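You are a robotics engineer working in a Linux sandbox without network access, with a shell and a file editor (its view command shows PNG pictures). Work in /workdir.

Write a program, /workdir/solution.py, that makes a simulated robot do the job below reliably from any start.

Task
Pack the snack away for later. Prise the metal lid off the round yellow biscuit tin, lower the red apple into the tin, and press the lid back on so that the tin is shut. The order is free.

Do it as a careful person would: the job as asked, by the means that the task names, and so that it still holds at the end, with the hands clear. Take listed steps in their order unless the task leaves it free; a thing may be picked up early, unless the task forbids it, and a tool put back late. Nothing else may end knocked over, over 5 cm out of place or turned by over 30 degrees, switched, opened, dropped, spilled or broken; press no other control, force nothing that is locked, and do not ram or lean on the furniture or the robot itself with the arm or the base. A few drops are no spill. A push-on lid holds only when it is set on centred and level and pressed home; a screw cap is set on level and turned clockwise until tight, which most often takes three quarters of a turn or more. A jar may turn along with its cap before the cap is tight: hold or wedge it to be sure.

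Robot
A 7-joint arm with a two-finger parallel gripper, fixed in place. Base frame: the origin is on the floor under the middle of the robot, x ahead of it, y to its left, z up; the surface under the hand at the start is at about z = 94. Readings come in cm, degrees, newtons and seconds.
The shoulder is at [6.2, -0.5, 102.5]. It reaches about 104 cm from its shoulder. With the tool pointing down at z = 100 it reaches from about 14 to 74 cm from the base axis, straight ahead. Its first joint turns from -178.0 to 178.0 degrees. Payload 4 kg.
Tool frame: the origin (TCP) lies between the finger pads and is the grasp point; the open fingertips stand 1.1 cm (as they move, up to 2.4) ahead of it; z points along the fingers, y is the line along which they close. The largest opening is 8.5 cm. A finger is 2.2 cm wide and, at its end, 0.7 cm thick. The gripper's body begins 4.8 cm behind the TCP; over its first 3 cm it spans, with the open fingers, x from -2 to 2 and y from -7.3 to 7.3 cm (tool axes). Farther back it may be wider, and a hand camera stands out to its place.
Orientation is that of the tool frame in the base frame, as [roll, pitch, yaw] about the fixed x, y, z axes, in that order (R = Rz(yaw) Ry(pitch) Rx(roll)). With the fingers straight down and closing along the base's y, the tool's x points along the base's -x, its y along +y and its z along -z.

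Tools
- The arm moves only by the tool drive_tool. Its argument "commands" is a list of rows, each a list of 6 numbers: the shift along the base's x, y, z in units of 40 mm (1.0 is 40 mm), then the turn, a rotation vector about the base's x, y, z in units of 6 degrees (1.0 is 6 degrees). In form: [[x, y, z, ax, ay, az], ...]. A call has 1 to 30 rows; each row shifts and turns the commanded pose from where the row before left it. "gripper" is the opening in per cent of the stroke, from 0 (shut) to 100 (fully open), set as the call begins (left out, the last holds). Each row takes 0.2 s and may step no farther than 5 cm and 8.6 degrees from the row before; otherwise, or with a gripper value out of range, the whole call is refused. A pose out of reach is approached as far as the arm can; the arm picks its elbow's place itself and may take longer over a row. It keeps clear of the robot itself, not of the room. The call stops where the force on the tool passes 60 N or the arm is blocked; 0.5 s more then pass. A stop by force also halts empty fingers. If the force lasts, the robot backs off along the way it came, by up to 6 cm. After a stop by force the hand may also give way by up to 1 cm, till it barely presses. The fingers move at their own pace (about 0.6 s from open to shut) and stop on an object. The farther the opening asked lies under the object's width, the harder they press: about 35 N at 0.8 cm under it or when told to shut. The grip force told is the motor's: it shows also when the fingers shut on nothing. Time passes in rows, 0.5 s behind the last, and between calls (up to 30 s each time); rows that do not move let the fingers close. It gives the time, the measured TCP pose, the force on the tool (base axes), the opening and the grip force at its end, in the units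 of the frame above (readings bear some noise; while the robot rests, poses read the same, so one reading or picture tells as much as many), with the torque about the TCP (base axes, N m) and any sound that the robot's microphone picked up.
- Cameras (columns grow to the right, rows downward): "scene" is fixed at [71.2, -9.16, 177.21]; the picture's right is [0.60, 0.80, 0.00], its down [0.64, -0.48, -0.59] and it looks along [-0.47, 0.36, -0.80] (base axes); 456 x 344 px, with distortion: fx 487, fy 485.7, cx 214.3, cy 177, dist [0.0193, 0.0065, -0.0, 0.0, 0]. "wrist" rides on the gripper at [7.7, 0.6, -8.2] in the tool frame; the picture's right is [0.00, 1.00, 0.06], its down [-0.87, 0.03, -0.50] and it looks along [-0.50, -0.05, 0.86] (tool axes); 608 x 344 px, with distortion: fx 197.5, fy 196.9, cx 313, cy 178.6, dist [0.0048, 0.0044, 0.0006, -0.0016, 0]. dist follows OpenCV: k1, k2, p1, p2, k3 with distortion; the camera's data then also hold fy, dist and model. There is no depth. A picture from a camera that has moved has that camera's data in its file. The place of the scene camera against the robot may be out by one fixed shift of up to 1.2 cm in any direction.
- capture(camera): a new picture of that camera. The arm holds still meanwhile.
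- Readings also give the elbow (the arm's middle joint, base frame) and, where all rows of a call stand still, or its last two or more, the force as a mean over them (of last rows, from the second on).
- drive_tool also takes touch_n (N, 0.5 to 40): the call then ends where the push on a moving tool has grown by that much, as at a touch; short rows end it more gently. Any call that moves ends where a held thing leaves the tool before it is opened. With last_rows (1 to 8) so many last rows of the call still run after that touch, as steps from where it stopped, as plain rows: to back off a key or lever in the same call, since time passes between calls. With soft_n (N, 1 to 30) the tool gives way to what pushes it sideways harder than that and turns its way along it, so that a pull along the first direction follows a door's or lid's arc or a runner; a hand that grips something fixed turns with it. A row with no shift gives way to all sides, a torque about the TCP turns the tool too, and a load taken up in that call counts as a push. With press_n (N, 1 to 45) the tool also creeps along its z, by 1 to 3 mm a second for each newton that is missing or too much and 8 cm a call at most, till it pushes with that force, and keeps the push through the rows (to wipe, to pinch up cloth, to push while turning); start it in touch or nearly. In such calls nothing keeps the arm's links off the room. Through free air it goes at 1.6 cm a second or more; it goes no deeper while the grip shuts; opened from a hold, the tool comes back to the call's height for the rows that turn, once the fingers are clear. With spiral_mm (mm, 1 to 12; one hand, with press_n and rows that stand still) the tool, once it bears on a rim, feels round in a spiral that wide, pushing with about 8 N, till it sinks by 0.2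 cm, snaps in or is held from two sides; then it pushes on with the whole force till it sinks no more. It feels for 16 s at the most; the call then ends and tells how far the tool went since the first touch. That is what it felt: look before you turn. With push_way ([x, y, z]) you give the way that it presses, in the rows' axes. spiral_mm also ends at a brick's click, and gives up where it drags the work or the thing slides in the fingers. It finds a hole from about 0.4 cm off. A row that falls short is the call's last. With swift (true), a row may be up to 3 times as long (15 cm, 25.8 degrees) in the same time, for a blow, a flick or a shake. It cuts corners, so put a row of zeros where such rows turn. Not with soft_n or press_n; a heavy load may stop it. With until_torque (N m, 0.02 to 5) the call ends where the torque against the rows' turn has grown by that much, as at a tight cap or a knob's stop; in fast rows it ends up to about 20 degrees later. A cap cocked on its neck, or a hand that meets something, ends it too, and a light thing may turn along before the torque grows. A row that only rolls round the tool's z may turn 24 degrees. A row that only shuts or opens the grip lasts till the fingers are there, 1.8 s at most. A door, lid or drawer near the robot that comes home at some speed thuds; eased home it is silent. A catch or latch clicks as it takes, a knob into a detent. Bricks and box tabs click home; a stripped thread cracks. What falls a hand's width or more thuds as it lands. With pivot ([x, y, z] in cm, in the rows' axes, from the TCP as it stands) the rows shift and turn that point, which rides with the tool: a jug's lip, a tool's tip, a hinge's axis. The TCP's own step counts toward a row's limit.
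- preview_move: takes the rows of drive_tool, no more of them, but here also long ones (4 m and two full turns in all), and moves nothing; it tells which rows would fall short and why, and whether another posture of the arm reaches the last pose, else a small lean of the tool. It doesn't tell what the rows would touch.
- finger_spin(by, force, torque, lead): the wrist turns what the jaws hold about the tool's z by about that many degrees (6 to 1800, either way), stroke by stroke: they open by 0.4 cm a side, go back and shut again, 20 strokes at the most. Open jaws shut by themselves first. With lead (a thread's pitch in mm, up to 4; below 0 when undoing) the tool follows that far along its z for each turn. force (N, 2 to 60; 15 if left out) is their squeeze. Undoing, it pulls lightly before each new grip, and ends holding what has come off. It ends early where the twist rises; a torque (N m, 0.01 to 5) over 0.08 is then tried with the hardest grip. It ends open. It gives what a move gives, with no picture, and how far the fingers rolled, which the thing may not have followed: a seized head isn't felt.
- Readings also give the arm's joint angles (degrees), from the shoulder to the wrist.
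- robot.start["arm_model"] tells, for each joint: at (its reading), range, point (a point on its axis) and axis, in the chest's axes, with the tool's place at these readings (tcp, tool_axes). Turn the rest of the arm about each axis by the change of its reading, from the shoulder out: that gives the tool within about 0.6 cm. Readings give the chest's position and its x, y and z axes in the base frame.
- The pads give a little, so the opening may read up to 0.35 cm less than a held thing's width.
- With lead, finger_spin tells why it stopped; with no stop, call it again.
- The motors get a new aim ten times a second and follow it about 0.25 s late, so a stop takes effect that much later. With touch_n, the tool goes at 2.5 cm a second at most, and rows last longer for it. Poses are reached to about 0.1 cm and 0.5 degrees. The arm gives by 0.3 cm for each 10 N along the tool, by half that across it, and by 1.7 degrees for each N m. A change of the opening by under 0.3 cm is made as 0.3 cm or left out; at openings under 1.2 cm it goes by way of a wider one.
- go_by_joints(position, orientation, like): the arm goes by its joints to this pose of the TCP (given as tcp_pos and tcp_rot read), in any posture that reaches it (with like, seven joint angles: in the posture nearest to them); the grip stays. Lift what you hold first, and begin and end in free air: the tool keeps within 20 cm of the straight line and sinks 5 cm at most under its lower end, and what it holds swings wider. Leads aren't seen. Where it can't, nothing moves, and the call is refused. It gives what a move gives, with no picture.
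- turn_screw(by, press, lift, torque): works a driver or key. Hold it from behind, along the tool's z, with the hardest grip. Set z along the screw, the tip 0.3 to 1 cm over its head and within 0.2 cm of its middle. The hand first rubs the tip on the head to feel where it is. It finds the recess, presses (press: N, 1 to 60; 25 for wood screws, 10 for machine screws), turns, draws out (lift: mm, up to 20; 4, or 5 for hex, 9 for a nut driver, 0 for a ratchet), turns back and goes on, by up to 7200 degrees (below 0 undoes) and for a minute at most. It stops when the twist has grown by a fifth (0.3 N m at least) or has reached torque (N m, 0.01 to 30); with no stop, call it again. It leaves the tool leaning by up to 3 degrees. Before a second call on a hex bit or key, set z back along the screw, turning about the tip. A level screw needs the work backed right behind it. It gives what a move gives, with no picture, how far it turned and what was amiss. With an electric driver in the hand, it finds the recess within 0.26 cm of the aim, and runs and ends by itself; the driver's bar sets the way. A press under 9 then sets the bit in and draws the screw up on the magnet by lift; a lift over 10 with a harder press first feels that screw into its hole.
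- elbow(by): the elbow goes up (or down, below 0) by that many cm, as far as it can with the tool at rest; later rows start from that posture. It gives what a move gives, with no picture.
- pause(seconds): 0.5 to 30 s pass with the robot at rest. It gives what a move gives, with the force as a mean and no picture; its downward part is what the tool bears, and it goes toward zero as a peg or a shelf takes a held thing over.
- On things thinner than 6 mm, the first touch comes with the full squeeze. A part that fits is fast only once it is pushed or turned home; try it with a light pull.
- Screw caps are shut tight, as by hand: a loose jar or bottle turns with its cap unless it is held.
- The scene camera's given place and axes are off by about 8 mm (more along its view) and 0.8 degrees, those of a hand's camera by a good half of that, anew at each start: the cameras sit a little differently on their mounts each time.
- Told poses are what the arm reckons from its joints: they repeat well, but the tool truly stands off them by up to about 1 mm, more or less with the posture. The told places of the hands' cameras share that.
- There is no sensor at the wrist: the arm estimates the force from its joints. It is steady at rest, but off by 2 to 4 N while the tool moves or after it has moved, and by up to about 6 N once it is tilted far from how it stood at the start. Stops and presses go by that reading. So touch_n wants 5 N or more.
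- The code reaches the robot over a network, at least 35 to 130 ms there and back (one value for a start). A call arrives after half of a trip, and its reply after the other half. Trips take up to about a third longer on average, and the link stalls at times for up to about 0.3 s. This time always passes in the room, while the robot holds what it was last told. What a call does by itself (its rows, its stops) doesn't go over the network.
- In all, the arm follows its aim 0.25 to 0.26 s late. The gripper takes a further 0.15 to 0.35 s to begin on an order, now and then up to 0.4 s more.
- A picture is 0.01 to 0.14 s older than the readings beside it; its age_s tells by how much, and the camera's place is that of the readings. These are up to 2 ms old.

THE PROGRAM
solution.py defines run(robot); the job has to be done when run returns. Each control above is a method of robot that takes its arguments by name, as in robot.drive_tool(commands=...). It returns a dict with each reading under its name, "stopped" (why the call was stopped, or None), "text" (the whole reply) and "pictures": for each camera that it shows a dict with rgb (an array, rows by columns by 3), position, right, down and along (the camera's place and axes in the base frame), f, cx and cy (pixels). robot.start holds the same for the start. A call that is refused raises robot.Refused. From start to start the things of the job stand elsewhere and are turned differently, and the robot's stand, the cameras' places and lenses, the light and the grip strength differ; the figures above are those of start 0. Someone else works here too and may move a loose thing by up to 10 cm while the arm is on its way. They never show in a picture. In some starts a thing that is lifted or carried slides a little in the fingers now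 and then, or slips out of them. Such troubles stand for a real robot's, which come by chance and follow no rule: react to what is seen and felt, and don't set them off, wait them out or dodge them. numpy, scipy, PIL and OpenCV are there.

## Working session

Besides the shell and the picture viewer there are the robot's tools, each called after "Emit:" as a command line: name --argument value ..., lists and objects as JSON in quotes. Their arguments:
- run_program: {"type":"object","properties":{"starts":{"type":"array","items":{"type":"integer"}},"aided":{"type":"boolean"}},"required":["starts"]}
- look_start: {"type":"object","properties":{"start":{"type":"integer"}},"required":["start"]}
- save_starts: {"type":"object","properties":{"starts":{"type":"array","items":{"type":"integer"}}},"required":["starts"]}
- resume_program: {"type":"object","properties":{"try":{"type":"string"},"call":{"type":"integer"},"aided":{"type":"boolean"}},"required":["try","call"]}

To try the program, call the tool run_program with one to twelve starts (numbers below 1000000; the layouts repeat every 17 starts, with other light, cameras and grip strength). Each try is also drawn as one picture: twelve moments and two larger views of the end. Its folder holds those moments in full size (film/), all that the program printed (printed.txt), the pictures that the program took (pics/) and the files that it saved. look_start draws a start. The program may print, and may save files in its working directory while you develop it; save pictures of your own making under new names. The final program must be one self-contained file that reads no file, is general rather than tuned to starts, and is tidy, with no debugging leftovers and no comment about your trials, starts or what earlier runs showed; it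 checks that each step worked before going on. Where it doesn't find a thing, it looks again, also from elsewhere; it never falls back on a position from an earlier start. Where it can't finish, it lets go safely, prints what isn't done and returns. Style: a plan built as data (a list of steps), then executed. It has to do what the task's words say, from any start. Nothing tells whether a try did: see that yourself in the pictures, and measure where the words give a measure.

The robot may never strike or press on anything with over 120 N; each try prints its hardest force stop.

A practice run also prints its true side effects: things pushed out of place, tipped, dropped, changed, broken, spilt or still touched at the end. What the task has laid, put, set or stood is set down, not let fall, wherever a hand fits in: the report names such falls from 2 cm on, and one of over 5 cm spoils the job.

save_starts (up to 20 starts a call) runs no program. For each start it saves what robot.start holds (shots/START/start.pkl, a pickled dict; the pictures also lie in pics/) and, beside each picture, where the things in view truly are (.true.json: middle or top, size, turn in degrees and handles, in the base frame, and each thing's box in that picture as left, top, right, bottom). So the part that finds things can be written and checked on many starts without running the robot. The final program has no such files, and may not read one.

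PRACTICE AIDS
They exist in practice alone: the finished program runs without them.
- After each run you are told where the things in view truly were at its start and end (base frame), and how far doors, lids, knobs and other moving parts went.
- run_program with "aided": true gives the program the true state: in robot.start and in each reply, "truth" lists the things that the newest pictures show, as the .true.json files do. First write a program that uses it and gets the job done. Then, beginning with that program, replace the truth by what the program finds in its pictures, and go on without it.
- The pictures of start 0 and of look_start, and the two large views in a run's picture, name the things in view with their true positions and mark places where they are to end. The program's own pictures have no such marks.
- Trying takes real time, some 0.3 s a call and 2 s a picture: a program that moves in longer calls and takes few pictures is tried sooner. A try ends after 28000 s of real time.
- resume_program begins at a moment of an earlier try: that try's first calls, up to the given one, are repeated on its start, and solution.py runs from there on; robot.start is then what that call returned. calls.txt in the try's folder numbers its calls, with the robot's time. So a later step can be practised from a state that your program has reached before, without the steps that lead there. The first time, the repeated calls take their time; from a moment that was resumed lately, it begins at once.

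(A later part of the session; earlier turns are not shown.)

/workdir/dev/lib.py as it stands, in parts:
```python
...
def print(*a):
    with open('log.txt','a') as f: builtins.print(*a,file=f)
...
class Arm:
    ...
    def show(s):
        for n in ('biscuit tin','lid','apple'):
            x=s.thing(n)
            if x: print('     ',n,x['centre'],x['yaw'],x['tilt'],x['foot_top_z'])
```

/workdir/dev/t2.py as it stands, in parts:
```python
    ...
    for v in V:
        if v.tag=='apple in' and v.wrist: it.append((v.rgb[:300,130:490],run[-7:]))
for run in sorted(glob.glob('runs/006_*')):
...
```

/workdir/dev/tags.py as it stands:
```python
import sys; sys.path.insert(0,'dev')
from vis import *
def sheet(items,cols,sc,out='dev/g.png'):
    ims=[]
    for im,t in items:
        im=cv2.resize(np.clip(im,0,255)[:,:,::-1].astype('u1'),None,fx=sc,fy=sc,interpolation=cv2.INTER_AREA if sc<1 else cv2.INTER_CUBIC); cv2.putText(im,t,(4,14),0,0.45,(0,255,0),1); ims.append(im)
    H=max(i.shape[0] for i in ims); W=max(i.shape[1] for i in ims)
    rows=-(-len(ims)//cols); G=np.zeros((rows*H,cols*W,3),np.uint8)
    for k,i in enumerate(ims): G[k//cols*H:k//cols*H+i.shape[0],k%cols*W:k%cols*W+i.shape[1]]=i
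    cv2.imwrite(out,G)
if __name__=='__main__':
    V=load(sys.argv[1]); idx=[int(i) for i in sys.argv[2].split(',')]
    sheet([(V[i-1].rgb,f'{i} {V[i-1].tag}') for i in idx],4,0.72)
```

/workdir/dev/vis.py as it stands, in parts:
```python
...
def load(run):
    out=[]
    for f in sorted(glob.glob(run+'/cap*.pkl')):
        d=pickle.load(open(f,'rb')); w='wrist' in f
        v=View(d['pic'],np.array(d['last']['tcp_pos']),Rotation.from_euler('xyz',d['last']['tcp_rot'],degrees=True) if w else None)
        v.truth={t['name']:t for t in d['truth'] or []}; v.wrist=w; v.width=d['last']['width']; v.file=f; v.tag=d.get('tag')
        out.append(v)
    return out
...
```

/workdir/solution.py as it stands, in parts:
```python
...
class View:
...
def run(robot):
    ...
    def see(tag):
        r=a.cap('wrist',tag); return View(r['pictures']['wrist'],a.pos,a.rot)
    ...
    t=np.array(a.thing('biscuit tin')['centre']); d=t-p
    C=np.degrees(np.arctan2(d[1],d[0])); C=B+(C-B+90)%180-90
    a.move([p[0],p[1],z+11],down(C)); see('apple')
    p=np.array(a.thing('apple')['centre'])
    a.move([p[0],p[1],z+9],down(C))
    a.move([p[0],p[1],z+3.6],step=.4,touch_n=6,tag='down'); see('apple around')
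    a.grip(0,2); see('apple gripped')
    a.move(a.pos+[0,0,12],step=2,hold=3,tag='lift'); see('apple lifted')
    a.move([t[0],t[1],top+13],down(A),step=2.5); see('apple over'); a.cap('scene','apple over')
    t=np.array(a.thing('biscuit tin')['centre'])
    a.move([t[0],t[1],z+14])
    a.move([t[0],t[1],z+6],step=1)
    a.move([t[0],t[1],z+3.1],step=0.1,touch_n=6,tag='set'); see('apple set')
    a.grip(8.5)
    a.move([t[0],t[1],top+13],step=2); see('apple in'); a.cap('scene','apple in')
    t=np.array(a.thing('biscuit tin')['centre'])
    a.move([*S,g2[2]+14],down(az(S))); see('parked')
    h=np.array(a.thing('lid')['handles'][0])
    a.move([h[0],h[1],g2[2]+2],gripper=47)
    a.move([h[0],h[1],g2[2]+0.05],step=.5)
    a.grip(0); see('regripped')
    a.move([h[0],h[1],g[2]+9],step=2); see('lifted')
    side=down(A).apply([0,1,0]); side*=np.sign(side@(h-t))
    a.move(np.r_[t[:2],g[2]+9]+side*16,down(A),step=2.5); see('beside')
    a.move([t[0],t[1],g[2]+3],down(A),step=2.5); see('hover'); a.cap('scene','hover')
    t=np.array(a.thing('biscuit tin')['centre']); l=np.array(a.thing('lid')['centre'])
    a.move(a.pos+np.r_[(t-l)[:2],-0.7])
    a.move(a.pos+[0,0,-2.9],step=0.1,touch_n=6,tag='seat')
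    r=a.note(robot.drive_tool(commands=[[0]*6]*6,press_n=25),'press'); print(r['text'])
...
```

View /workdir/dev/g.png

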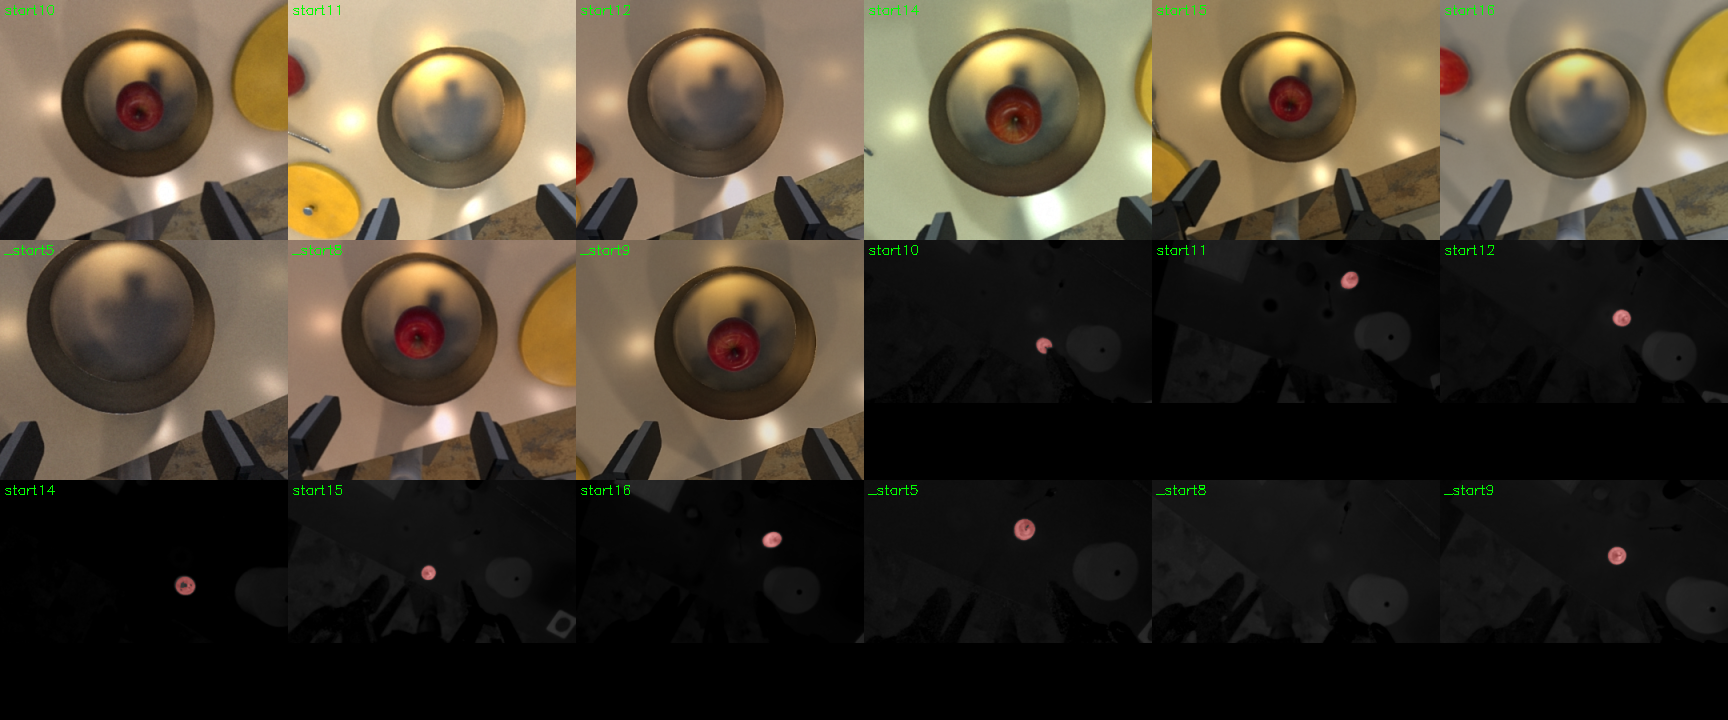

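```bash
cd /workdir; cat > dev/core.py <<'E'
"""Open the biscuit tin, lower the apple into it and press the lid back on.

The job is the list PLAN at the end of this file. Every step checks its own result and
names the step to go back to if that check fails. Units are cm, degrees and newtons, in
the base frame unless a name says otherwise.
"""
from collections import Counter, namedtuple

import cv2
import numpy as np
from scipy import ndimage
from scipy.optimize import least_squares
from scipy.spatial.transform import Rotation

UP = np.array([0.0, 0.0, 1.0])

# Nominal shapes. Radii and heights are measured anew; these only guide the search.
COUNTER_Z = 94.0
LID_RADIUS = 9.95      # of the lid's upper edge, the circle by which the lid is placed
TIN_HEIGHT = 8.6       # from the counter to that edge, with the tin shut
SKIRT = 1.5            # from that edge down to the lid's foot
DOME = 0.36            # from that edge up to the lid's face beside the knob
KNOB_TOP = 1.9         # from that edge up to the top of the knob
RIM_INSET = 0.2        # the tin's rim lies this far inside that edge
TIN_FLOOR = 0.4
APPLE_RADIUS = 3.6
CROCKERY_HEIGHT = 10.5

# The hand.
OPEN = 8.5
KNOB_OPENING = 4.0
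TIP_AHEAD = 2.24       # fingertips ahead of the TCP at KNOB_OPENING
KNOB_GRIP = DOME + TIP_AHEAD + 0.3   # TCP over the lid's edge when the knob is held
TOUCH_FORCE = 6
PRESS_FORCES = (25, 45)

# Rounds of overview poses: distance from the arm's first axis, bearing.
OVERVIEWS = (((34, 72), (32, 28), (44, 5)), ((44, 50), (36, 95), (36, -15), (24, 45)))
OVERVIEW_HEIGHT, OVERVIEW_LEAN = 135.0, 22.0

# The map of the counter around the robot.
CELL = 0.25
MAP = np.stack(np.meshgrid(np.arange(-20, 85, CELL), np.arange(-40, 80, CELL), indexing="ij"), -1)

Ring = namedtuple("Ring", "centre normal radius")
Ball = namedtuple("Ball", "centre radius")
Step = namedtuple("Step", "name action back_to")


class Failed(Exception):
    """A step did not have the result that it should."""


def require(condition, trouble):
    if not condition:
        raise Failed(trouble)


# ---------------------------------------------------------------- geometry

def unit(vectors):
    return vectors / (np.linalg.norm(vectors, axis=-1, keepdims=True) + 1e-12)


def at_height(points, z):
    """The points with their x and y, at height z."""
    flat = np.asarray(points, float)[..., :2]
    return np.concatenate([flat, np.full(flat.shape[:-1] + (1,), z)], -1)


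def apart(a, b):
    """Distance as seen from above."""
    return np.linalg.norm(np.asarray(a)[..., :2] - np.asarray(b)[..., :2], axis=-1)


def tilt_of(normal):
    return np.degrees(np.arccos(np.clip(normal[..., 2], -1, 1)))


def tipping(normal):
    """The shortest turn that takes the vertical to the normal."""
    return Rotation.from_rotvec(unit(np.cross(UP, normal)) * tilt_of(normal), degrees=True)


def hand_down(heading, lean=0.0):
    """Fingers down, the camera on the side of the heading, the fingers leaning that way."""
    return Rotation.from_euler("xyz", [180, -lean, heading], degrees=True)


def spokes(normals, count):
    """Unit vectors all round each normal."""
    first = unit(np.cross([0.0, 1.0, 0.0], normals))
    second = np.cross(normals, first)
    angles = np.linspace(0, 2 * np.pi, count, endpoint=False)[:, None]
    return first[..., None, :] * np.cos(angles) + second[..., None, :] * np.sin(angles)


# ---------------------------------------------------------------- pictures

def sample(image, pixels):
    """The image at the (column, row) pixels; NaN outside it."""
    return ndimage.map_coordinates(image, [pixels[..., 1], pixels[..., 0]], order=1, cval=np.nan)


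class View:
    """A picture and its camera. A wrist picture also has the hand's pose and opening."""

    def __init__(self, picture, tcp=None, tool=Rotation.identity(), opening=None, mount=np.zeros(6)):
        self.rgb = np.asarray(picture["rgb"], np.float32)
        self.focal = np.array([picture["f"], picture.get("fy", picture["f"])], float)
        self.middle = np.array([picture["cx"], picture["cy"]], float)
        self.dist = np.asarray(picture.get("dist", np.zeros(5)), float)
        self.told_eye = np.asarray(picture["position"], float)
        self.told_axes = np.array([picture["right"], picture["down"], picture["along"]], float)
        self.tcp, self.tool = tcp, tool
        self.remount(mount)
        self.hidden = np.zeros(self.rgb.shape[:2], bool) if tcp is None else self.hand_mask(opening)

        red, green, blue = np.moveaxis(np.where(self.hidden[..., None], np.nan, self.rgb), 2, 0)
        self.yellow = (red + green - 2 * blue) / (red + green + 24)
        self.red = (red - green) / (red + green + 15)
        self.dusky = -0.5 * np.log(blue + 25)

    def remount(self, mount):
        """Correct the camera's told pose by a shift and a turn in the tool's axes."""
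        self.eye = self.told_eye + self.tool.apply(mount[:3])
        self.axes = Rotation.from_rotvec(self.tool.apply(mount[3:]), degrees=True).apply(self.told_axes)

    def distorted(self, ideal):
        k1, k2, p1, p2, k3 = self.dist
        x, y = ideal[..., 0], ideal[..., 1]
        r2 = x * x + y * y
        gain = 1 + r2 * (k1 + r2 * (k2 + r2 * k3))
        return np.stack([x * gain + 2 * p1 * x * y + p2 * (r2 + 2 * x * x),
                         y * gain + 2 * p2 * x * y + p1 * (r2 + 2 * y * y)], -1)

    def project(self, points):
        """Pixels of the points; far outside the picture for those that the lens can't see."""
        local = (points - self.eye) @ self.axes.T
        ideal = local[..., :2] / np.maximum(local[..., 2:], 1e-2)
        field = 1.25 * np.linalg.norm(self.middle / self.focal)
        in_field = np.linalg.norm(ideal, axis=-1, keepdims=True) < field
        return np.where(in_field, self.distorted(ideal) * self.focal + self.middle, -1e3)

    def rays(self, pixels):
        seen = (np.asarray(pixels, float) - self.middle) / self.focal
        ideal = seen
        for _ in range(8):
            ideal = np.clip(ideal + seen - self.distorted(ideal), -2, 2)
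        return unit(at_height(ideal, 1.0) @ self.axes)

    def hand_mask(self, opening):
        """Where the fingers and the gripper's body fill the picture."""
        rows, columns = self.rgb.shape[:2]
        pixels = np.stack(np.meshgrid(np.arange(1.5, columns, 4), np.arange(1.5, rows, 4)), -1)
        rays = self.rays(pixels) @ self.tool.as_matrix() + 1e-9
        eye = self.tool.inv().apply(self.eye - self.tcp)
        inner, outer = opening / 2 - 0.4, opening / 2 + 1.6
        tip = 2.8 - 1.3 * (opening / OPEN) ** 2.5
        boxes = [((-1.5, inner, -3.0), (1.5, outer, tip)),
                 ((-1.5, -outer, -3.0), (1.5, -inner, tip)),
                 ((-2.2, -7.5, -7.0), (2.2, 7.5, tip - 4.3))]
        mask = np.zeros(rays.shape[:2], np.uint8)
        for low, high in boxes:
            a, b = (low - eye) / rays, (high - eye) / rays
            mask |= np.minimum(a, b).max(-1) < np.maximum(a, b).min(-1)
        return cv2.resize(mask, (columns, rows), interpolation=cv2.INTER_NEAREST) > 0

    def on_map(self, image, z):
        """The image as it would lie on the map at height z."""
        return sample(image, self.project(at_height(MAP, z)))


def ring_contrast(view, image, centres, normals, radius):
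    """For each circle, the share of it along which the image is higher inside than outside."""
    out = spokes(normals, 48)
    inside, outside = (sample(image, view.project(centres[..., None, :] + (radius + margin) * out))
                       for margin in (-0.6, 0.6))
    return np.nan_to_num(np.clip((inside - outside) / 0.15, -1, 1)).mean(-1)


def ring_edges(view, image, ring, reach):
    """Pixels where the image falls most steeply across the ring, within reach of it."""
    out = spokes(ring.normal, 180)
    points = ring.centre + ring.radius * out
    outline = ((view.eye - points) * out).sum(-1) < 0    # elsewhere the side wall shows
    pixels = view.project(points)
    along = unit(view.project(points + 0.1 * np.cross(ring.normal, out)) - pixels)
    across = along[:, ::-1] * [-1, 1]
    span = max(3.0, reach * view.focal[0] / np.linalg.norm(ring.centre - view.eye))
    offsets = np.arange(-span - 3, span + 3.1, 0.25)
    lines = pixels[:, None] + offsets[:, None] * across[:, None]
    profiles = np.mean([sample(image, lines + k * along[:, None]) for k in (-1.5, -0.5, 0.5, 1.5)], 0)
    fall = -14 * ndimage.gaussian_filter1d(profiles, 4, axis=1, order=1, mode="nearest", truncate=2.5)
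    peak = np.nan_to_num(fall[:, 12:-12]).argmax(1) + 12
    before, top, after = (fall[np.arange(len(fall)), peak + k] for k in (-1, 0, 1))
    offset = offsets[peak] + 0.125 * (before - after) / np.minimum(before - 2 * top + after, -1e-9)
    found = outline & (top > 0.07) & (top >= before) & (top >= after)
    return (pixels + offset[:, None] * across)[found]


def ring_misses(view, pixels, ring):
    """By about how many pixels each of these lies outside the ring."""
    rays = view.rays(pixels)
    depth = ((ring.centre - view.eye) @ ring.normal) / np.minimum(rays @ ring.normal, -1e-2)
    radii = np.linalg.norm(view.eye + rays * depth[:, None] - ring.centre, axis=1)
    return (radii - ring.radius) * view.focal[0] / np.maximum(depth, 1.0)


def fit_ring(view, image, guess, may_tilt=False, least_share=0.4):
    """The ring of the guess's radius that the picture shows near it, or None."""
    def moved(x):
        return Ring(guess.centre + x[:3], unit(guess.normal + may_tilt * np.r_[x[3:], 0]), guess.radius)

    x = np.zeros(5)
    for reach in (1.0, 0.4, 0.15):
        edges = ring_edges(view, image, moved(x), reach)
        if len(edges) < 20:
            return None
        x = least_squares(lambda x: np.r_[ring_misses(view, edges, moved(x)), 0.2 * x[:3], 3 * x[3:]],
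                          x, loss="soft_l1" if reach > 0.5 else "cauchy", f_scale=0.5).x
    share = np.sum(abs(ring_misses(view, edges, moved(x))) < 1.0) / 180
    return moved(x) if share >= least_share else None


def fit_lid(view, guess):
    """The lid near the guess, taken as level unless it is clearly tilted; or None."""
    lid = fit_ring(view, view.yellow, guess, may_tilt=True)
    if lid and tilt_of(lid.normal) < 2.5:
        return fit_ring(view, view.yellow, lid._replace(normal=UP)) or lid
    return lid


def find_lid(view, counter, radius):
    """The lid, level or leaning, as a yellow disc round a knob that is not yellow; or None."""
    yellow = cv2.GaussianBlur(view.on_map(view.yellow, counter + 7), (0, 0), 0.35 / CELL)
    size = round(2.6 / CELL)
    hoop = cv2.circle(np.zeros((2 * size + 1,) * 2, np.uint8), (size, size), size, 1)
    hole = np.nan_to_num(cv2.erode(np.nan_to_num(yellow), hoop) - yellow)
    peaks = (hole > 0.08) & (hole == ndimage.maximum_filter(hole, size))
    knobs = at_height(MAP[peaks][np.argsort(-hole[peaks])[:6]], counter + 7)
    if not len(knobs):
        return None
    heights = counter + np.arange(2.0, 13.5, 0.5)
    stretch = (heights - view.eye[2]) / (counter + 7 - view.eye[2])
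    knobs = (view.eye + (knobs - view.eye)[:, None] * stretch[:, None]).reshape(-1, 1, 3)
    normals = np.vstack([UP] + [unit(UP + slope * spokes(UP, 12)) for slope in (0.12, 0.25, 0.4, 0.55)])
    centres = knobs - KNOB_TOP * normals
    score = ring_contrast(view, view.yellow, centres, normals, radius) - 0.002 * tilt_of(normals)
    place, lean = np.unravel_index(score.argmax(), score.shape)
    return fit_lid(view, Ring(centres[place, lean], normals[lean], radius))


def find_rim(view, last, least_share=0.4):
    """The open tin's rim, within a hand's length of where it last was; or None."""
    steps = np.arange(-14, 14.1, 0.4)
    centres = last.centre + at_height(np.stack(np.meshgrid(steps, steps), -1).reshape(-1, 2), 0.0)
    best = centres[ring_contrast(view, view.dusky, centres, UP, last.radius).argmax()]
    rim = fit_ring(view, view.dusky, last._replace(centre=best), least_share=least_share)
    if rim is None or abs(rim.centre[2] - last.centre[2]) > 1.2:
        return None
    stretch = (last.centre[2] - view.eye[2]) / (rim.centre[2] - view.eye[2])
    return rim._replace(centre=view.eye + (rim.centre - view.eye) * stretch)


def find_apple(view, counter):
    """The roundest red blob of an apple's size, taken to lie on the counter; or None."""
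    red = cv2.GaussianBlur(np.nan_to_num(view.red - np.nanmedian(view.red)), (0, 0), 1.0)
    cut_off = ndimage.binary_dilation(view.hidden, iterations=4, border_value=True)
    best, best_share = None, 0.5
    for level in (0.2, 0.3):
        for contour in cv2.findContours(np.uint8(red > level), cv2.RETR_EXTERNAL, cv2.CHAIN_APPROX_NONE)[0]:
            pixels = contour[:, 0][~cut_off[contour[:, 0, 1], contour[:, 0, 0]]]
            if len(pixels) < 40:
                continue
            rays = view.rays(pixels)

            def misses(cone):
                return np.arccos(np.clip(rays @ unit(cone[:3]), -1, 1)) - cone[3]

            axis = unit(rays.mean(0))
            width = np.median(misses(np.r_[axis, 0]))
            cone = least_squares(misses, np.r_[axis, width], loss="cauchy", f_scale=0.04 * width).x
            axis = unit(cone[:3])
            distance = (counter + APPLE_RADIUS - view.eye[2]) / min(axis[2], -1e-2)
            ball = Ball(view.eye + distance * axis, distance * np.sin(cone[3]))
            on_outline = rays[abs(misses(cone)) < 0.08 * cone[3]]
            share = len(set((on_outline @ spokes(axis, 24).T).argmax(1))) / 24
            if abs(ball.radius / APPLE_RADIUS - 1) < 0.2 and share > best_share:
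                best, best_share = ball, share + 0.1
    return best


def bare_counter(view, counter):
    """The map cells that this picture shows as wide, smooth counter."""
    shade = np.log(view.rgb + 25)
    detail = np.linalg.norm(cv2.GaussianBlur(shade, (0, 0), 1.2) - cv2.GaussianBlur(shade, (0, 0), 2.4), axis=2)
    smooth = (detail < max(0.019, 5 * np.percentile(detail, 30))) & ~view.hidden
    light = cv2.GaussianBlur(view.rgb.max(2), (0, 0), 1.2)
    smooth &= light > 0.55 * np.median(light[smooth])
    smooth = np.pad((view.on_map(smooth.astype(np.float32), counter) > 0.9)[1:-1, 1:-1], 1)
    wide = ndimage.distance_transform_edt(smooth) * CELL > 5
    return (ndimage.distance_transform_edt(~wide) * CELL <= 5) & smooth


def calibrate(views, lid):
    """The level lid and the camera's mounting error that together explain all the views."""
    def misses(x):
        ring = Ring(x[:3], UP, x[3])
        for view in views:
            view.remount(x[4:])
        return np.concatenate([ring_misses(view, pixels, ring) for view, pixels in zip(views, edges)])

    fits = [fit_ring(view, view.yellow, lid) or find_lid(view, lid.centre[2] - TIN_HEIGHT, lid.radius)
            for view in views]
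    require(all(fits), "the lid went out of sight")
    edges = [ring_edges(view, view.yellow, fit, 0.15) for view, fit in zip(views, fits)]
    x = least_squares(lambda x: np.r_[misses(x), 2.5 * x[4:]], np.r_[lid.centre, lid.radius, np.zeros(6)],
                      loss="soft_l1", f_scale=0.3).x
    require(np.percentile(abs(misses(x)), 85) < 1.0 and abs(x[4:]).max() < 2.5,
            "the views of the lid don't agree")
    return Ring(x[:3], UP, x[3]), x[4:]


# ---------------------------------------------------------------- the arm

class Arm:
    """Moves, grips and pictures; it keeps track of what is held and of the lid's catch."""

    def __init__(self, robot):
        self.robot = robot
        self.reading = robot.start
        self.aim = self.position, self.rotation
        self.mount = np.zeros(6)
        self.held = None          # name of the thing in the fingers
        self.held_width = None
        self.held_from = None     # the pose in which it was gripped
        self.latched = True       # the lid pops as it comes off and snaps as it goes home
        model = robot.start["arm_model"]
        joints = np.array([model["point"][1], model["point"][3], model["point"][5], model["tcp"]])
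        self.links = np.linalg.norm(np.diff(joints, axis=0), axis=1)
        self.shoulder = at_height(model["point"][0], joints[0, 2]) + robot.start["chest position"]

    @property
    def position(self):
        return np.array(self.reading["tcp_pos"], float)

    @property
    def rotation(self):
        return Rotation.from_euler("xyz", self.reading["tcp_rot"], degrees=True)

    def bearing(self, points):
        offset = np.asarray(points)[..., :2] - self.shoulder[:2]
        return np.degrees(np.arctan2(offset[..., 1], offset[..., 0]))

    def facing(self, point, turn=0.0):
        """Fingers down at the point, with the camera on the side away from the robot."""
        return hand_down(self.bearing(point) + turn)

    def posture(self, position, rotation):
        """Joint angles near those that reach the pose with the elbow upright."""
        upper, fore, hand = self.links
        side, _, fingers = rotation.as_matrix().T
        wrist = position - hand * fingers
        bearing = self.bearing(wrist)
        out, up = apart(wrist, self.shoulder), wrist[2] - self.shoulder[2]
        bend = np.arccos(np.clip((out ** 2 + up ** 2 - upper ** 2 - fore ** 2) / (2 * upper * fore), -1, 1))
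        lift = np.arctan2(out, up) - np.arctan2(fore * np.sin(bend), upper + fore * np.cos(bend))
        pitch = np.arctan2(fingers[:2] @ unit((wrist - self.shoulder)[:2]), fingers[2]) % (2 * np.pi)
        roll = (np.degrees(np.arctan2(side[1], side[0])) - bearing + 180) % 360 - 180
        return np.r_[bearing, np.degrees([lift, 0, bend, 0, pitch - lift - bend]), roll]

    def within_reach(self, position, rotation):
        """The position, lowered as far as the elbow and the wrist need."""
        for drop in np.arange(0, 12, 0.5):
            joints = self.posture(position - drop * UP, rotation)
            if joints[3] > 14 and joints[5] < 114:
                return position - drop * UP
        raise Failed("the place is out of reach")

    def call(self, control, **arguments):
        try:
            self.reading = getattr(self.robot, control)(**arguments)
        except self.robot.Refused as refusal:
            raise Failed(f"the robot refused a move ({refusal})") from None
        heard = str(self.reading.get("heard", ""))
        if "pop" in heard or "snap" in heard:
            self.latched = heard.rfind("snap") > heard.rfind("pop")
        if self.held and self.reading["width"] < 0.6 * self.held_width:
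            lost, self.held = self.held, None
            raise Failed(f"the {lost} slipped out of the fingers")

    def drive(self, position, rotation, speed, **options):
        """Rows along a straight line at this many cm a second; tells whether they were stopped."""
        start, turned = self.aim
        if (np.linalg.norm(start - self.position) > 0.2
                or (turned * self.rotation.inv()).magnitude() > np.radians(1)):
            start, turned = self.position, self.rotation
        shift, turn = position - start, (rotation * turned.inv()).as_rotvec(degrees=True)
        count = int(max(np.linalg.norm(shift) / (0.2 * speed), np.linalg.norm(turn) / 7)) + 1
        row = (np.r_[shift / 4, turn / 6] / count).tolist()
        self.aim = position, rotation
        for done in range(0, count, 30):
            self.call("drive_tool", commands=[row] * min(30, count - done), **options)
            if self.reading["stopped"]:
                return True
        return False

    def move(self, position, rotation=None, speed=12.0):
        """Go straight to the pose through free air."""
        rotation = self.aim[1] if rotation is None else rotation
        for _ in range(3):
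            stopped = self.drive(position, rotation, speed)
            miss = np.linalg.norm(self.position - position)
            if stopped or miss < 0.2:
                break
        require(miss < 1.0, f"the hand did not get there ({self.reading['stopped'] or 'out of reach'})")

    def feel(self, position, speed=0.6):
        """Go slowly toward the position; tells whether something was touched on the way."""
        return self.drive(position, self.aim[1], speed, touch_n=TOUCH_FORCE)

    def travel(self, position, rotation, clear_z):
        """Rise to clear_z and swing to the pose, or as high as it can be reached, elbow upright."""
        position = self.within_reach(position, rotation)
        if self.position[2] < clear_z - 0.5:
            self.move(self.within_reach(at_height(self.position, clear_z), self.rotation), self.rotation)
        try:
            self.call("go_by_joints", position=position.tolist(), like=self.posture(position, rotation).tolist(),
                      orientation=rotation.as_euler("xyz", degrees=True).tolist())
            self.aim = position, rotation
        except Failed as trouble:
            if "refused" not in str(trouble):
                raise
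        if np.linalg.norm(self.position - position) > 0.3 or (rotation * self.rotation.inv()).magnitude() > 0.03:
            self.move(position, rotation)

    def press(self, force):
        self.call("drive_tool", commands=[[0.0] * 6] * 8, press_n=force)

    def set_opening(self, opening):
        self.held = None
        if abs(self.reading["width"] - opening) > 0.2:
            self.call("drive_tool", commands=[[0.0] * 6] * 2, gripper=100 * opening / OPEN)

    def grip(self, name, narrowest, widest):
        self.set_opening(0.0)
        width = self.reading["width"]
        if not narrowest < width < widest:
            self.set_opening(min(OPEN, widest + 1.5))
            raise Failed(f"the fingers did not close on the {name}")
        self.held, self.held_width, self.held_from = name, width, (self.position, self.rotation)

    def look(self, camera="wrist"):
        if camera != "wrist":
            return View(self.robot.capture(camera=camera)["pictures"][camera])
        self.call("pause", seconds=0.5)
        picture = self.robot.capture(camera=camera)["pictures"][camera]
        return View(picture, self.position, self.rotation, self.reading["width"], self.mount)
E
cat > dev/off.py <<'E'
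import sys,glob,pickle,time; sys.path.insert(0,'dev')
from core import *
np.set_printoptions(precision=2,suppress=True,linewidth=200)
def load(run):
    out=[]
    for f in sorted(glob.glob(run+'/cap*.pkl')):
        d=pickle.load(open(f,'rb')); w='wrist' in f
        v=View(d['pic'],np.array(d['last']['tcp_pos']),Rotation.from_euler('xyz',d['last']['tcp_rot'],degrees=True),d['last']['width']) if w else View(d['pic'])
        v.truth={t['name']:t for t in d['truth'] or []}; v.wrist=w; v.file=f; v.tag=d.get('tag')
        out.append(v)
    return out
if __name__=='__main__':
  for s in (8,10,14,9,15,16):
    V=load(f'runs/006_start{s}'); T=V[0].truth; z=T['biscuit tin']['foot_top_z'][0]
    print('==',s); t0=time.time()
    lid=find_lid(V[0],94,LID_RADIUS); print('t',time.time()-t0)
    lid,m=calibrate([V[2]]+V[3:6],lid._replace(normal=UP)); print('cal',lid.centre-at_height(T['lid']['centre'],z),round(lid.radius,2),m)
    m[2]+=lid.centre[2]-z-8.6
    for v in V:
        if v.wrist: v.remount(m)
        o=[]
        if v.wrist and v.tag in('survey','parked','shut') and 'lid' in v.truth:
            l=find_lid(v,z,lid.radius); t=v.truth['lid']
            o+=['lid',l and (l.centre-at_height(t['centre'],t['foot_top_z'][1]-1.9),round(float(tilt_of(l.normal)),1))]
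        if v.wrist and v.tag in('gripped','regripped','beside','hover') and 'lid' in v.truth and s in(8,10,14,16):
            l=fit_ring(v,v.yellow,Ring(v.tcp-KNOB_GRIP*UP,UP,lid.radius),True); t=v.truth['lid']
            o+=['held',l and (l.centre-at_height(t['centre'],t['foot_top_z'][1]-1.9),np.degrees(v.tool.inv().apply(l.normal)[:2]))]
        if v.wrist and v.tag in('open','apple over','apple in','beside'):
            r=find_rim(v,Ring(at_height(lid.centre,z+8.5)+[3,2,0],UP,lid.radius-.2),0.25); t=v.truth.get('biscuit tin',T['biscuit tin'])
            o+=['rim',r and (r.centre-t['centre'])[:2]]
        if v.tag in('survey','apple','apple in') or (v.tag=='open' and not v.wrist):
            b=find_apple(v,z); t=v.truth.get('apple')
            o+=['apple',b and ((b.centre-(t['centre'] if t else 0))[:2],round(float(b.radius),2))]
        if o and (s in (8,10,14) or v.tag not in('survey','parked')): print('  ',v.tag,'' if v.wrist else 'SCENE',str(o).replace('array','').replace("'",''))
E
python3 dev/off.py
```

```text
== 8
t 0.19057726860046387
cal [-0.02 -0.09  8.74] 9.88 [ 0.41  0.06 -0.55 -0.07  0.4  -0.19]
   survey  [lid, (([-0.12, -0.11,  0.01]), 0.0), apple, (([-0.01, -0.02]), 3.58)]
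   survey  [apple, None]
   survey  [lid, (([ 0.03, -0.08, -0.01]), 0.0), apple, None]
   gripped  [held, (([ 0.02, -0.07, -0.05]), ([ 0.84, -0.11]))]
   parked  [lid, (([ 0.06, -0.16,  0.03]), 0.0)]
   open  [rim, ([ 0.11, -0.14])]
   open SCENE [apple, (([ 0.04, -0.9 ]), 3.83)]
   open  [rim, ([-0.02, -0.16])]
   apple  [apple, (([-0.02, -0.03]), 3.59)]
   apple  [apple, (([-0.  , -0.03]), 3.67)]
   apple over  [rim, ([ 0.02, -0.1 ])]
   apple in  [rim, ([-0.  , -0.08]), apple, (([-0.22, -0.09]), 3.63)]
   apple in SCENE [apple, (([ 0.02, -1.26]), 3.71)]
   parked  [lid, (([ 0.06, -0.13,  0.05]), 0.0)]
   regripped  [held, (([ 0.03, -0.06, -0.03]), ([ 0.5 , -0.14]))]
   beside  [held, None, rim, None]
   hover  [held, (([-0.01, -0.02, -0.18]), ([0.46, 0.11]))]
   shut  [lid, (([-0.04, -0.14, -0.02]), 0.0)]
== 10
t 0.12467479705810547
cal [0.05 0.03 8.95] 9.85 [-0.5   0.22  0.8  -0.43 -0.21  0.02]
   survey  [lid, (([-0.02, -0.03, -0.03]), 0.0), apple, (([ 0.17, -0.02]), 3.41)]
   survey  [apple, None]
   survey  [lid, (([0.18, 0.03, 0.06]), 0.0), apple, None]
   gripped  [held, (([ 0.11,  0.  , -0.02]), ([0.61, 0.24]))]
   parked  [lid, (([ 0.01, -0.03,  0.13]), 0.0)]
   open  [rim, ([0.07, 0.08])]
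   open SCENE [apple, (([-1.31,  1.74]), 3.56)]
   open  [rim, ([0.05, 0.04])]
   apple  [apple, (([ 0.03, -0.1 ]), 3.51)]
   apple  [apple, (([ 0.02, -0.06]), 3.58)]
   apple over  [rim, ([0.07, 0.07])]
   apple in  [rim, ([0.14, 0.07]), apple, (([-0.18, -0.04]), 3.56)]
   apple in SCENE [apple, (([-1.57,  1.67]), 3.65)]
   parked  [lid, (([ 0.01, -0.07,  0.03]), 0.0)]
   regripped  [held, (([ 0.06,  0.06, -0.14]), ([ 0.48, -0.31]))]
   beside  [held, (([ 0.05,  0.05, -0.12]), ([1. , 0.6])), rim, ([ 0.38, -0.1 ])]
   hover  [held, (([ 0.1 ,  0.  , -0.22]), ([0.41, 0.08]))]
   shut  [lid, (([ 0.06,  0.04, -0.05]), 0.0)]
== 14
t 0.12330770492553711
cal [ 0.   -0.03  8.73] 9.91 [-0.22 -0.31  0.23  0.01  0.31  0.05]
   survey  [lid, (([-0.02,  0.01,  0.16]), 0.0), apple, (([ 0.08, -0.03]), 3.49)]
   survey  [apple, (([-0.01,  0.1 ]), 3.5)]
   survey  [lid, (([ 0.22, -0.54, -0.04]), 13.8), apple, None]
   gripped  [held, (([0.02, 0.04, 0.08]), ([0.72, 0.07]))]
   parked  [lid, (([0.02, 0.04, 0.19]), 0.0)]
   open  [rim, ([-0.  , -0.01])]
   open SCENE [apple, (([-0.92,  0.52]), 3.77)]
   open  [rim, ([0.04, 0.01])]
   apple  [apple, (([-0.01,  0.04]), 3.53)]
   apple  [apple, (([-0.03,  0.09]), 3.62)]
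   apple over  [rim, ([-0.01, -0.01])]
   apple in  [rim, ([ 0.06, -0.02]), apple, (([-0.26, -0.01]), 3.58)]
   apple in SCENE [apple, (([-0.67,  0.4 ]), 3.63)]
   parked  [lid, (([0.05, 0.01, 0.19]), 0.0)]
   regripped  [held, (([-0.03,  0.09,  0.09]), ([0.15, 0.04]))]
   beside  [held, (([-0.14,  0.02,  0.  ]), ([0.29, 0.76])), rim, ([ 0.07, -0.02])]
   hover  [held, (([-0.1 ,  0.04, -0.03]), ([0.2 , 0.26]))]
   shut  [lid, (([-0.03,  0.  ,  0.12]), 0.0)]
== 9
t 0.1326465606689453
cal [-0.03  0.01  8.65] 9.96 [-0.2  -0.35 -0.31 -0.12 -0.23  0.06]
   open  [rim, ([ 0.  , -0.07])]
   open SCENE [apple, (([ 1.19, -1.53]), 3.64)]
   open  [rim, ([0.03, 0.01])]
   apple  [apple, (([-0.02,  0.11]), 3.59)]
   apple  [apple, (([0.  , 0.09]), 3.67)]
   apple over  [rim, ([-0.01, -0.01])]
   apple in  [rim, ([ 0.01, -0.01]), apple, (([-0.24, -0.09]), 3.65)]
   apple in SCENE [apple, (([ 0.93, -2.02]), 3.7)]
   beside  [rim, ([0.01, 0.01])]
== 15
t 0.15180420875549316
cal [-0.11  0.04  8.51] 9.94 [ 0.36  0.61 -0.76 -0.41 -0.01  0.05]
   open  [rim, ([-0.04,  0.07])]
   open SCENE [apple, (([-3.91,  3.41]), 3.74)]
   open  [rim, ([-0.04,  0.08])]
   apple  [apple, (([-0.06,  0.07]), 3.56)]
   apple  [apple, (([-0.11,  0.06]), 3.66)]
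   apple over  [rim, ([-0.06,  0.07])]
   apple in  [rim, ([-0.04,  0.06]), apple, (([-0.22, -0.04]), 3.61)]
   apple in SCENE [apple, (([-2.68,  2.43]), 3.67)]
   beside  [rim, ([0.01, 0.01])]
== 16
t 0.1681807041168213
cal [-0.05 -0.01  8.37] 9.96 [ 0.19  0.03  0.56 -0.5   0.04  0.23]
   gripped  [held, (([ 0.02,  0.01, -0.01]), ([ 0.86, -0.11]))]
   open  [rim, ([-0.03, -0.01])]
   open SCENE [apple, (([-2.15, -0.6 ]), 3.66)]
   open  [rim, ([-0.02, -0.01])]
   apple  [apple, (([-0.02, -0.05]), 3.67)]
   apple  [apple, (([-0.  , -0.04]), 3.67)]
   apple over  [rim, ([-0.05, -0.04])]
   apple in  [rim, ([-0.03, -0.04]), apple, (([ 0.01, -0.26]), 3.81)]
   apple in SCENE [apple, (([-2.15, -0.6 ]), 3.66)]
   regripped  [held, (([ 0.13, -0.01,  0.06]), ([ 1.25, -0.12]))]
   beside  [held, (([ 0.11, -0.  , -0.09]), ([2.85, 1.73])), rim, ([-0.03,  0.03])]
   hover  [held, (([ 0.05,  0.02, -0.13]), ([1.29, 1.17]))]
   shut  [lid, (([-0.04,  0.03,  0.01]), 0.0)]
```

```bash
cd /workdir; cat > dev/t3.py <<'E'
import sys; sys.path.insert(0,'dev')
from tags import sheet
from off import *
it=[]
for s,tag in ((8,'beside'),(10,'beside'),(16,'beside'),(16,'hover'),(16,'gripped'),(8,'hover')):
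    v=[v for v in load(f'runs/006_start{s}') if v.tag==tag and v.wrist][0]
    im=v.rgb.copy(); im[v.hidden]=im[v.hidden]*0.7+[0,0,70]
    g=Ring(v.tcp-KNOB_GRIP*UP,UP,9.93); l=fit_ring(v,v.yellow,g,True,0.1)
    e=ring_edges(v,v.yellow,l,0.15); r=ring_misses(v,e,l); print(s,tag,len(e),np.percentile(abs(r),[50,90]))
    for p,q in zip(e,r): cv2.circle(im,tuple(np.round(p).astype(int).tolist()),1,(255,0,0) if q>.5 else (0,0,255) if q<-.5 else (0,255,0),-1)
    it.append((im,f'{s} {tag}'))
sheet(it,3,1.0)
E
python3 dev/t3.py
```

```text
8 beside 73 [0.14 1.2 ]
10 beside 77 [0.16 0.78]
16 beside 99 [0.14 0.55]
16 hover 100 [0.07 0.15]
16 gripped 97 [0.07 0.15]
8 hover 76 [0.06 0.14]
```

View /workdir/dev/g.png

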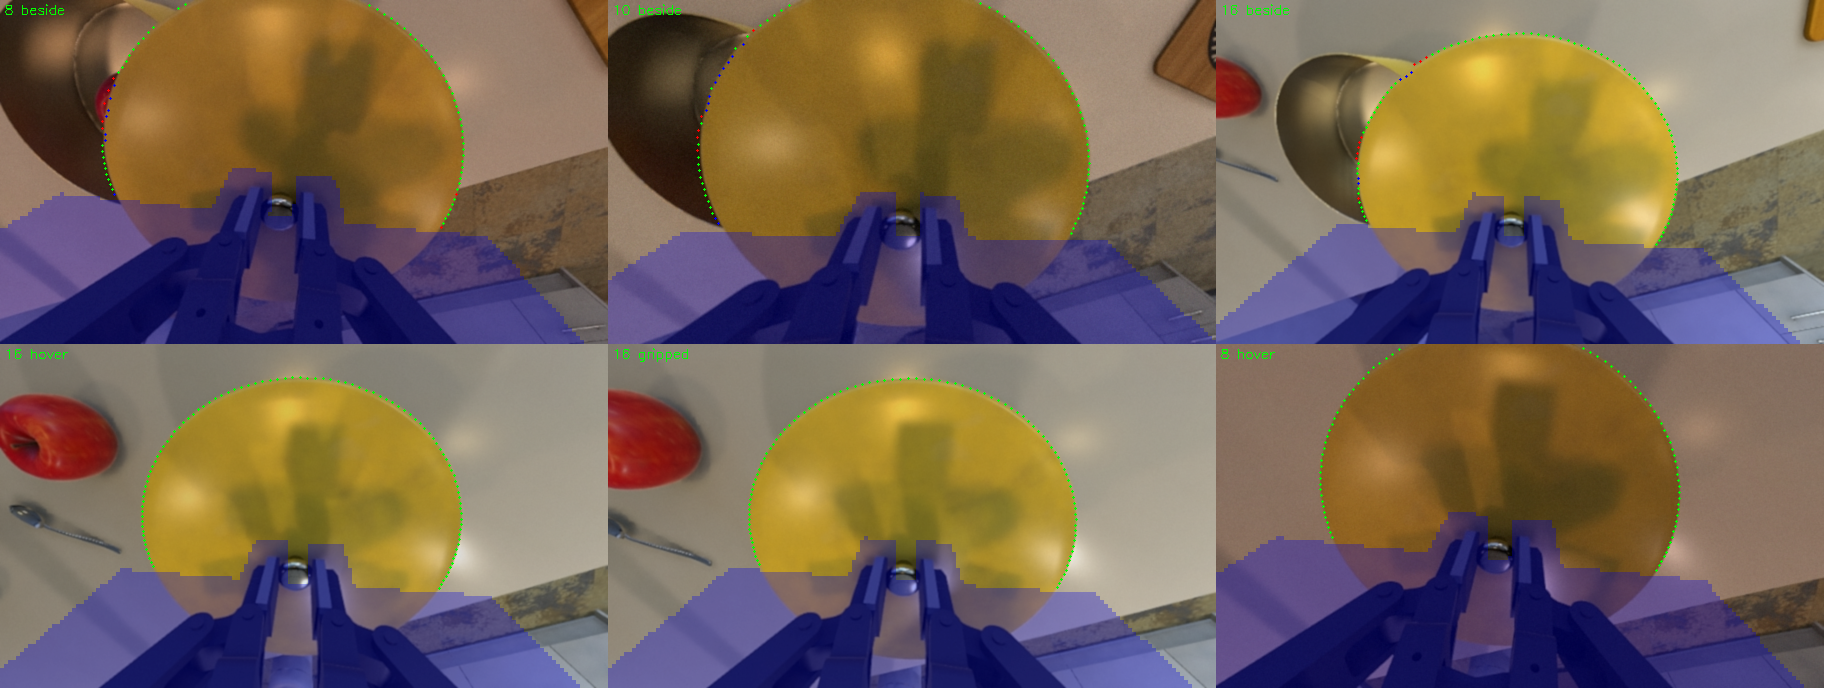

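```bash
cd /workdir; python3 - <<'E'
s=open('dev/core.py').read()
a=s.index("        inner, outer = opening / 2 - 0.4"); b=s.index("        return cv2.resize(mask")
s=s[:a]+'''        pad, tip = opening / 2, 2.4 - 1.3 * (opening / OPEN) ** 2.5
        boxes = [((0, pad + 0.55, tip - 2.2), (1.45, 0.9, 2.55)), ((0, 2, -7), (2.4, 2.2, 2.3))]
        boxes += [(link, (2.1, 0.9, 0.8)) for link in np.linspace((0, pad + 0.9, tip - 4.4), (0, 1.3, -6.5), 4)]
        boxes += [(link, (1.7, 1.0, 1.0)) for link in np.linspace((0, pad + 2.2, tip - 4.6), (0, 6.6, -8.0), 7)]
        mask = np.zeros(rays.shape[:2], np.uint8)
        for middle, half in boxes:
            for side in (1, -1):
                offset = np.multiply(middle, (1, side, 1)) - eye
                a, b = (offset - half) / rays, (offset + half) / rays
                mask |= np.minimum(a, b).max(-1) < np.maximum(a, b).min(-1)
'''+s[b:]
open('dev/core.py','w').write(s)
E
sed -i "s/(16,'gripped'),(8,'hover')/(16,'apple in'),(8,'survey')/; s/    e=ring_edges/    if l is None: it.append((im,tag)); continue\n    e=ring_edges/; s/sheet(it,3,1.0)/sheet(it,3,0.8)/" dev/t3.py; python3 dev/t3.py
cat > dev/t4.py <<'E'
import sys; sys.path.insert(0,'dev')
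from off import *
V=[]
for s in range(17):
    d=pickle.load(open(f'shots/{s}/start.pkl','rb'))
    V.append(View(d['pictures']['wrist'],np.array(d['tcp_pos']),Rotation.from_euler('xyz',d['tcp_rot'],degrees=True),2.1))
for h in (9,12):
  for dx in (0,-4,-8,-12):
    o=[]
    for dy in (12,15,18,21):
        f=[]
        for v in V:
            for sg in (1,-1):
                P=v.tcp+v.tool.apply([dx,sg*dy,h])+9.75*spokes(UP,90)
                Q=v.eye+(P-v.eye)*((v.tcp[2]-2.9-v.eye[2])/(P[:,2:]-v.eye[2]))
                f.append(np.mean(np.isfinite(sample(v.yellow,v.project(P)))&(apart(Q,v.tcp)>10.4)&(((v.eye-P)*spokes(UP,90)).sum(1)<0)))
        o.append(f'{min(f):.2f}/{np.mean(f):.2f}')
    print(h,dx,o)
E
python3 dev/t4.py
```

```text
8 beside 83 [0.18 1.51]
10 beside 82 [0.14 0.65]
16 beside 109 [0.22 1.25]
16 hover 118 [0.07 0.18]
9 0 ['0.14/0.41', '0.11/0.37', '0.11/0.30', '0.11/0.26']
9 -4 ['0.19/0.39', '0.12/0.39', '0.10/0.34', '0.09/0.31']
9 -8 ['0.28/0.30', '0.10/0.32', '0.04/0.31', '0.04/0.26']
9 -12 ['0.19/0.22', '0.09/0.26', '0.04/0.27', '0.02/0.24']
12 0 ['0.18/0.38', '0.16/0.41', '0.12/0.38', '0.10/0.32']
12 -4 ['0.29/0.33', '0.22/0.41', '0.16/0.43', '0.14/0.39']
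12 -8 ['0.23/0.28', '0.31/0.37', '0.14/0.39', '0.11/0.40']
12 -12 ['0.16/0.21', '0.24/0.28', '0.18/0.32', '0.08/0.33']
```

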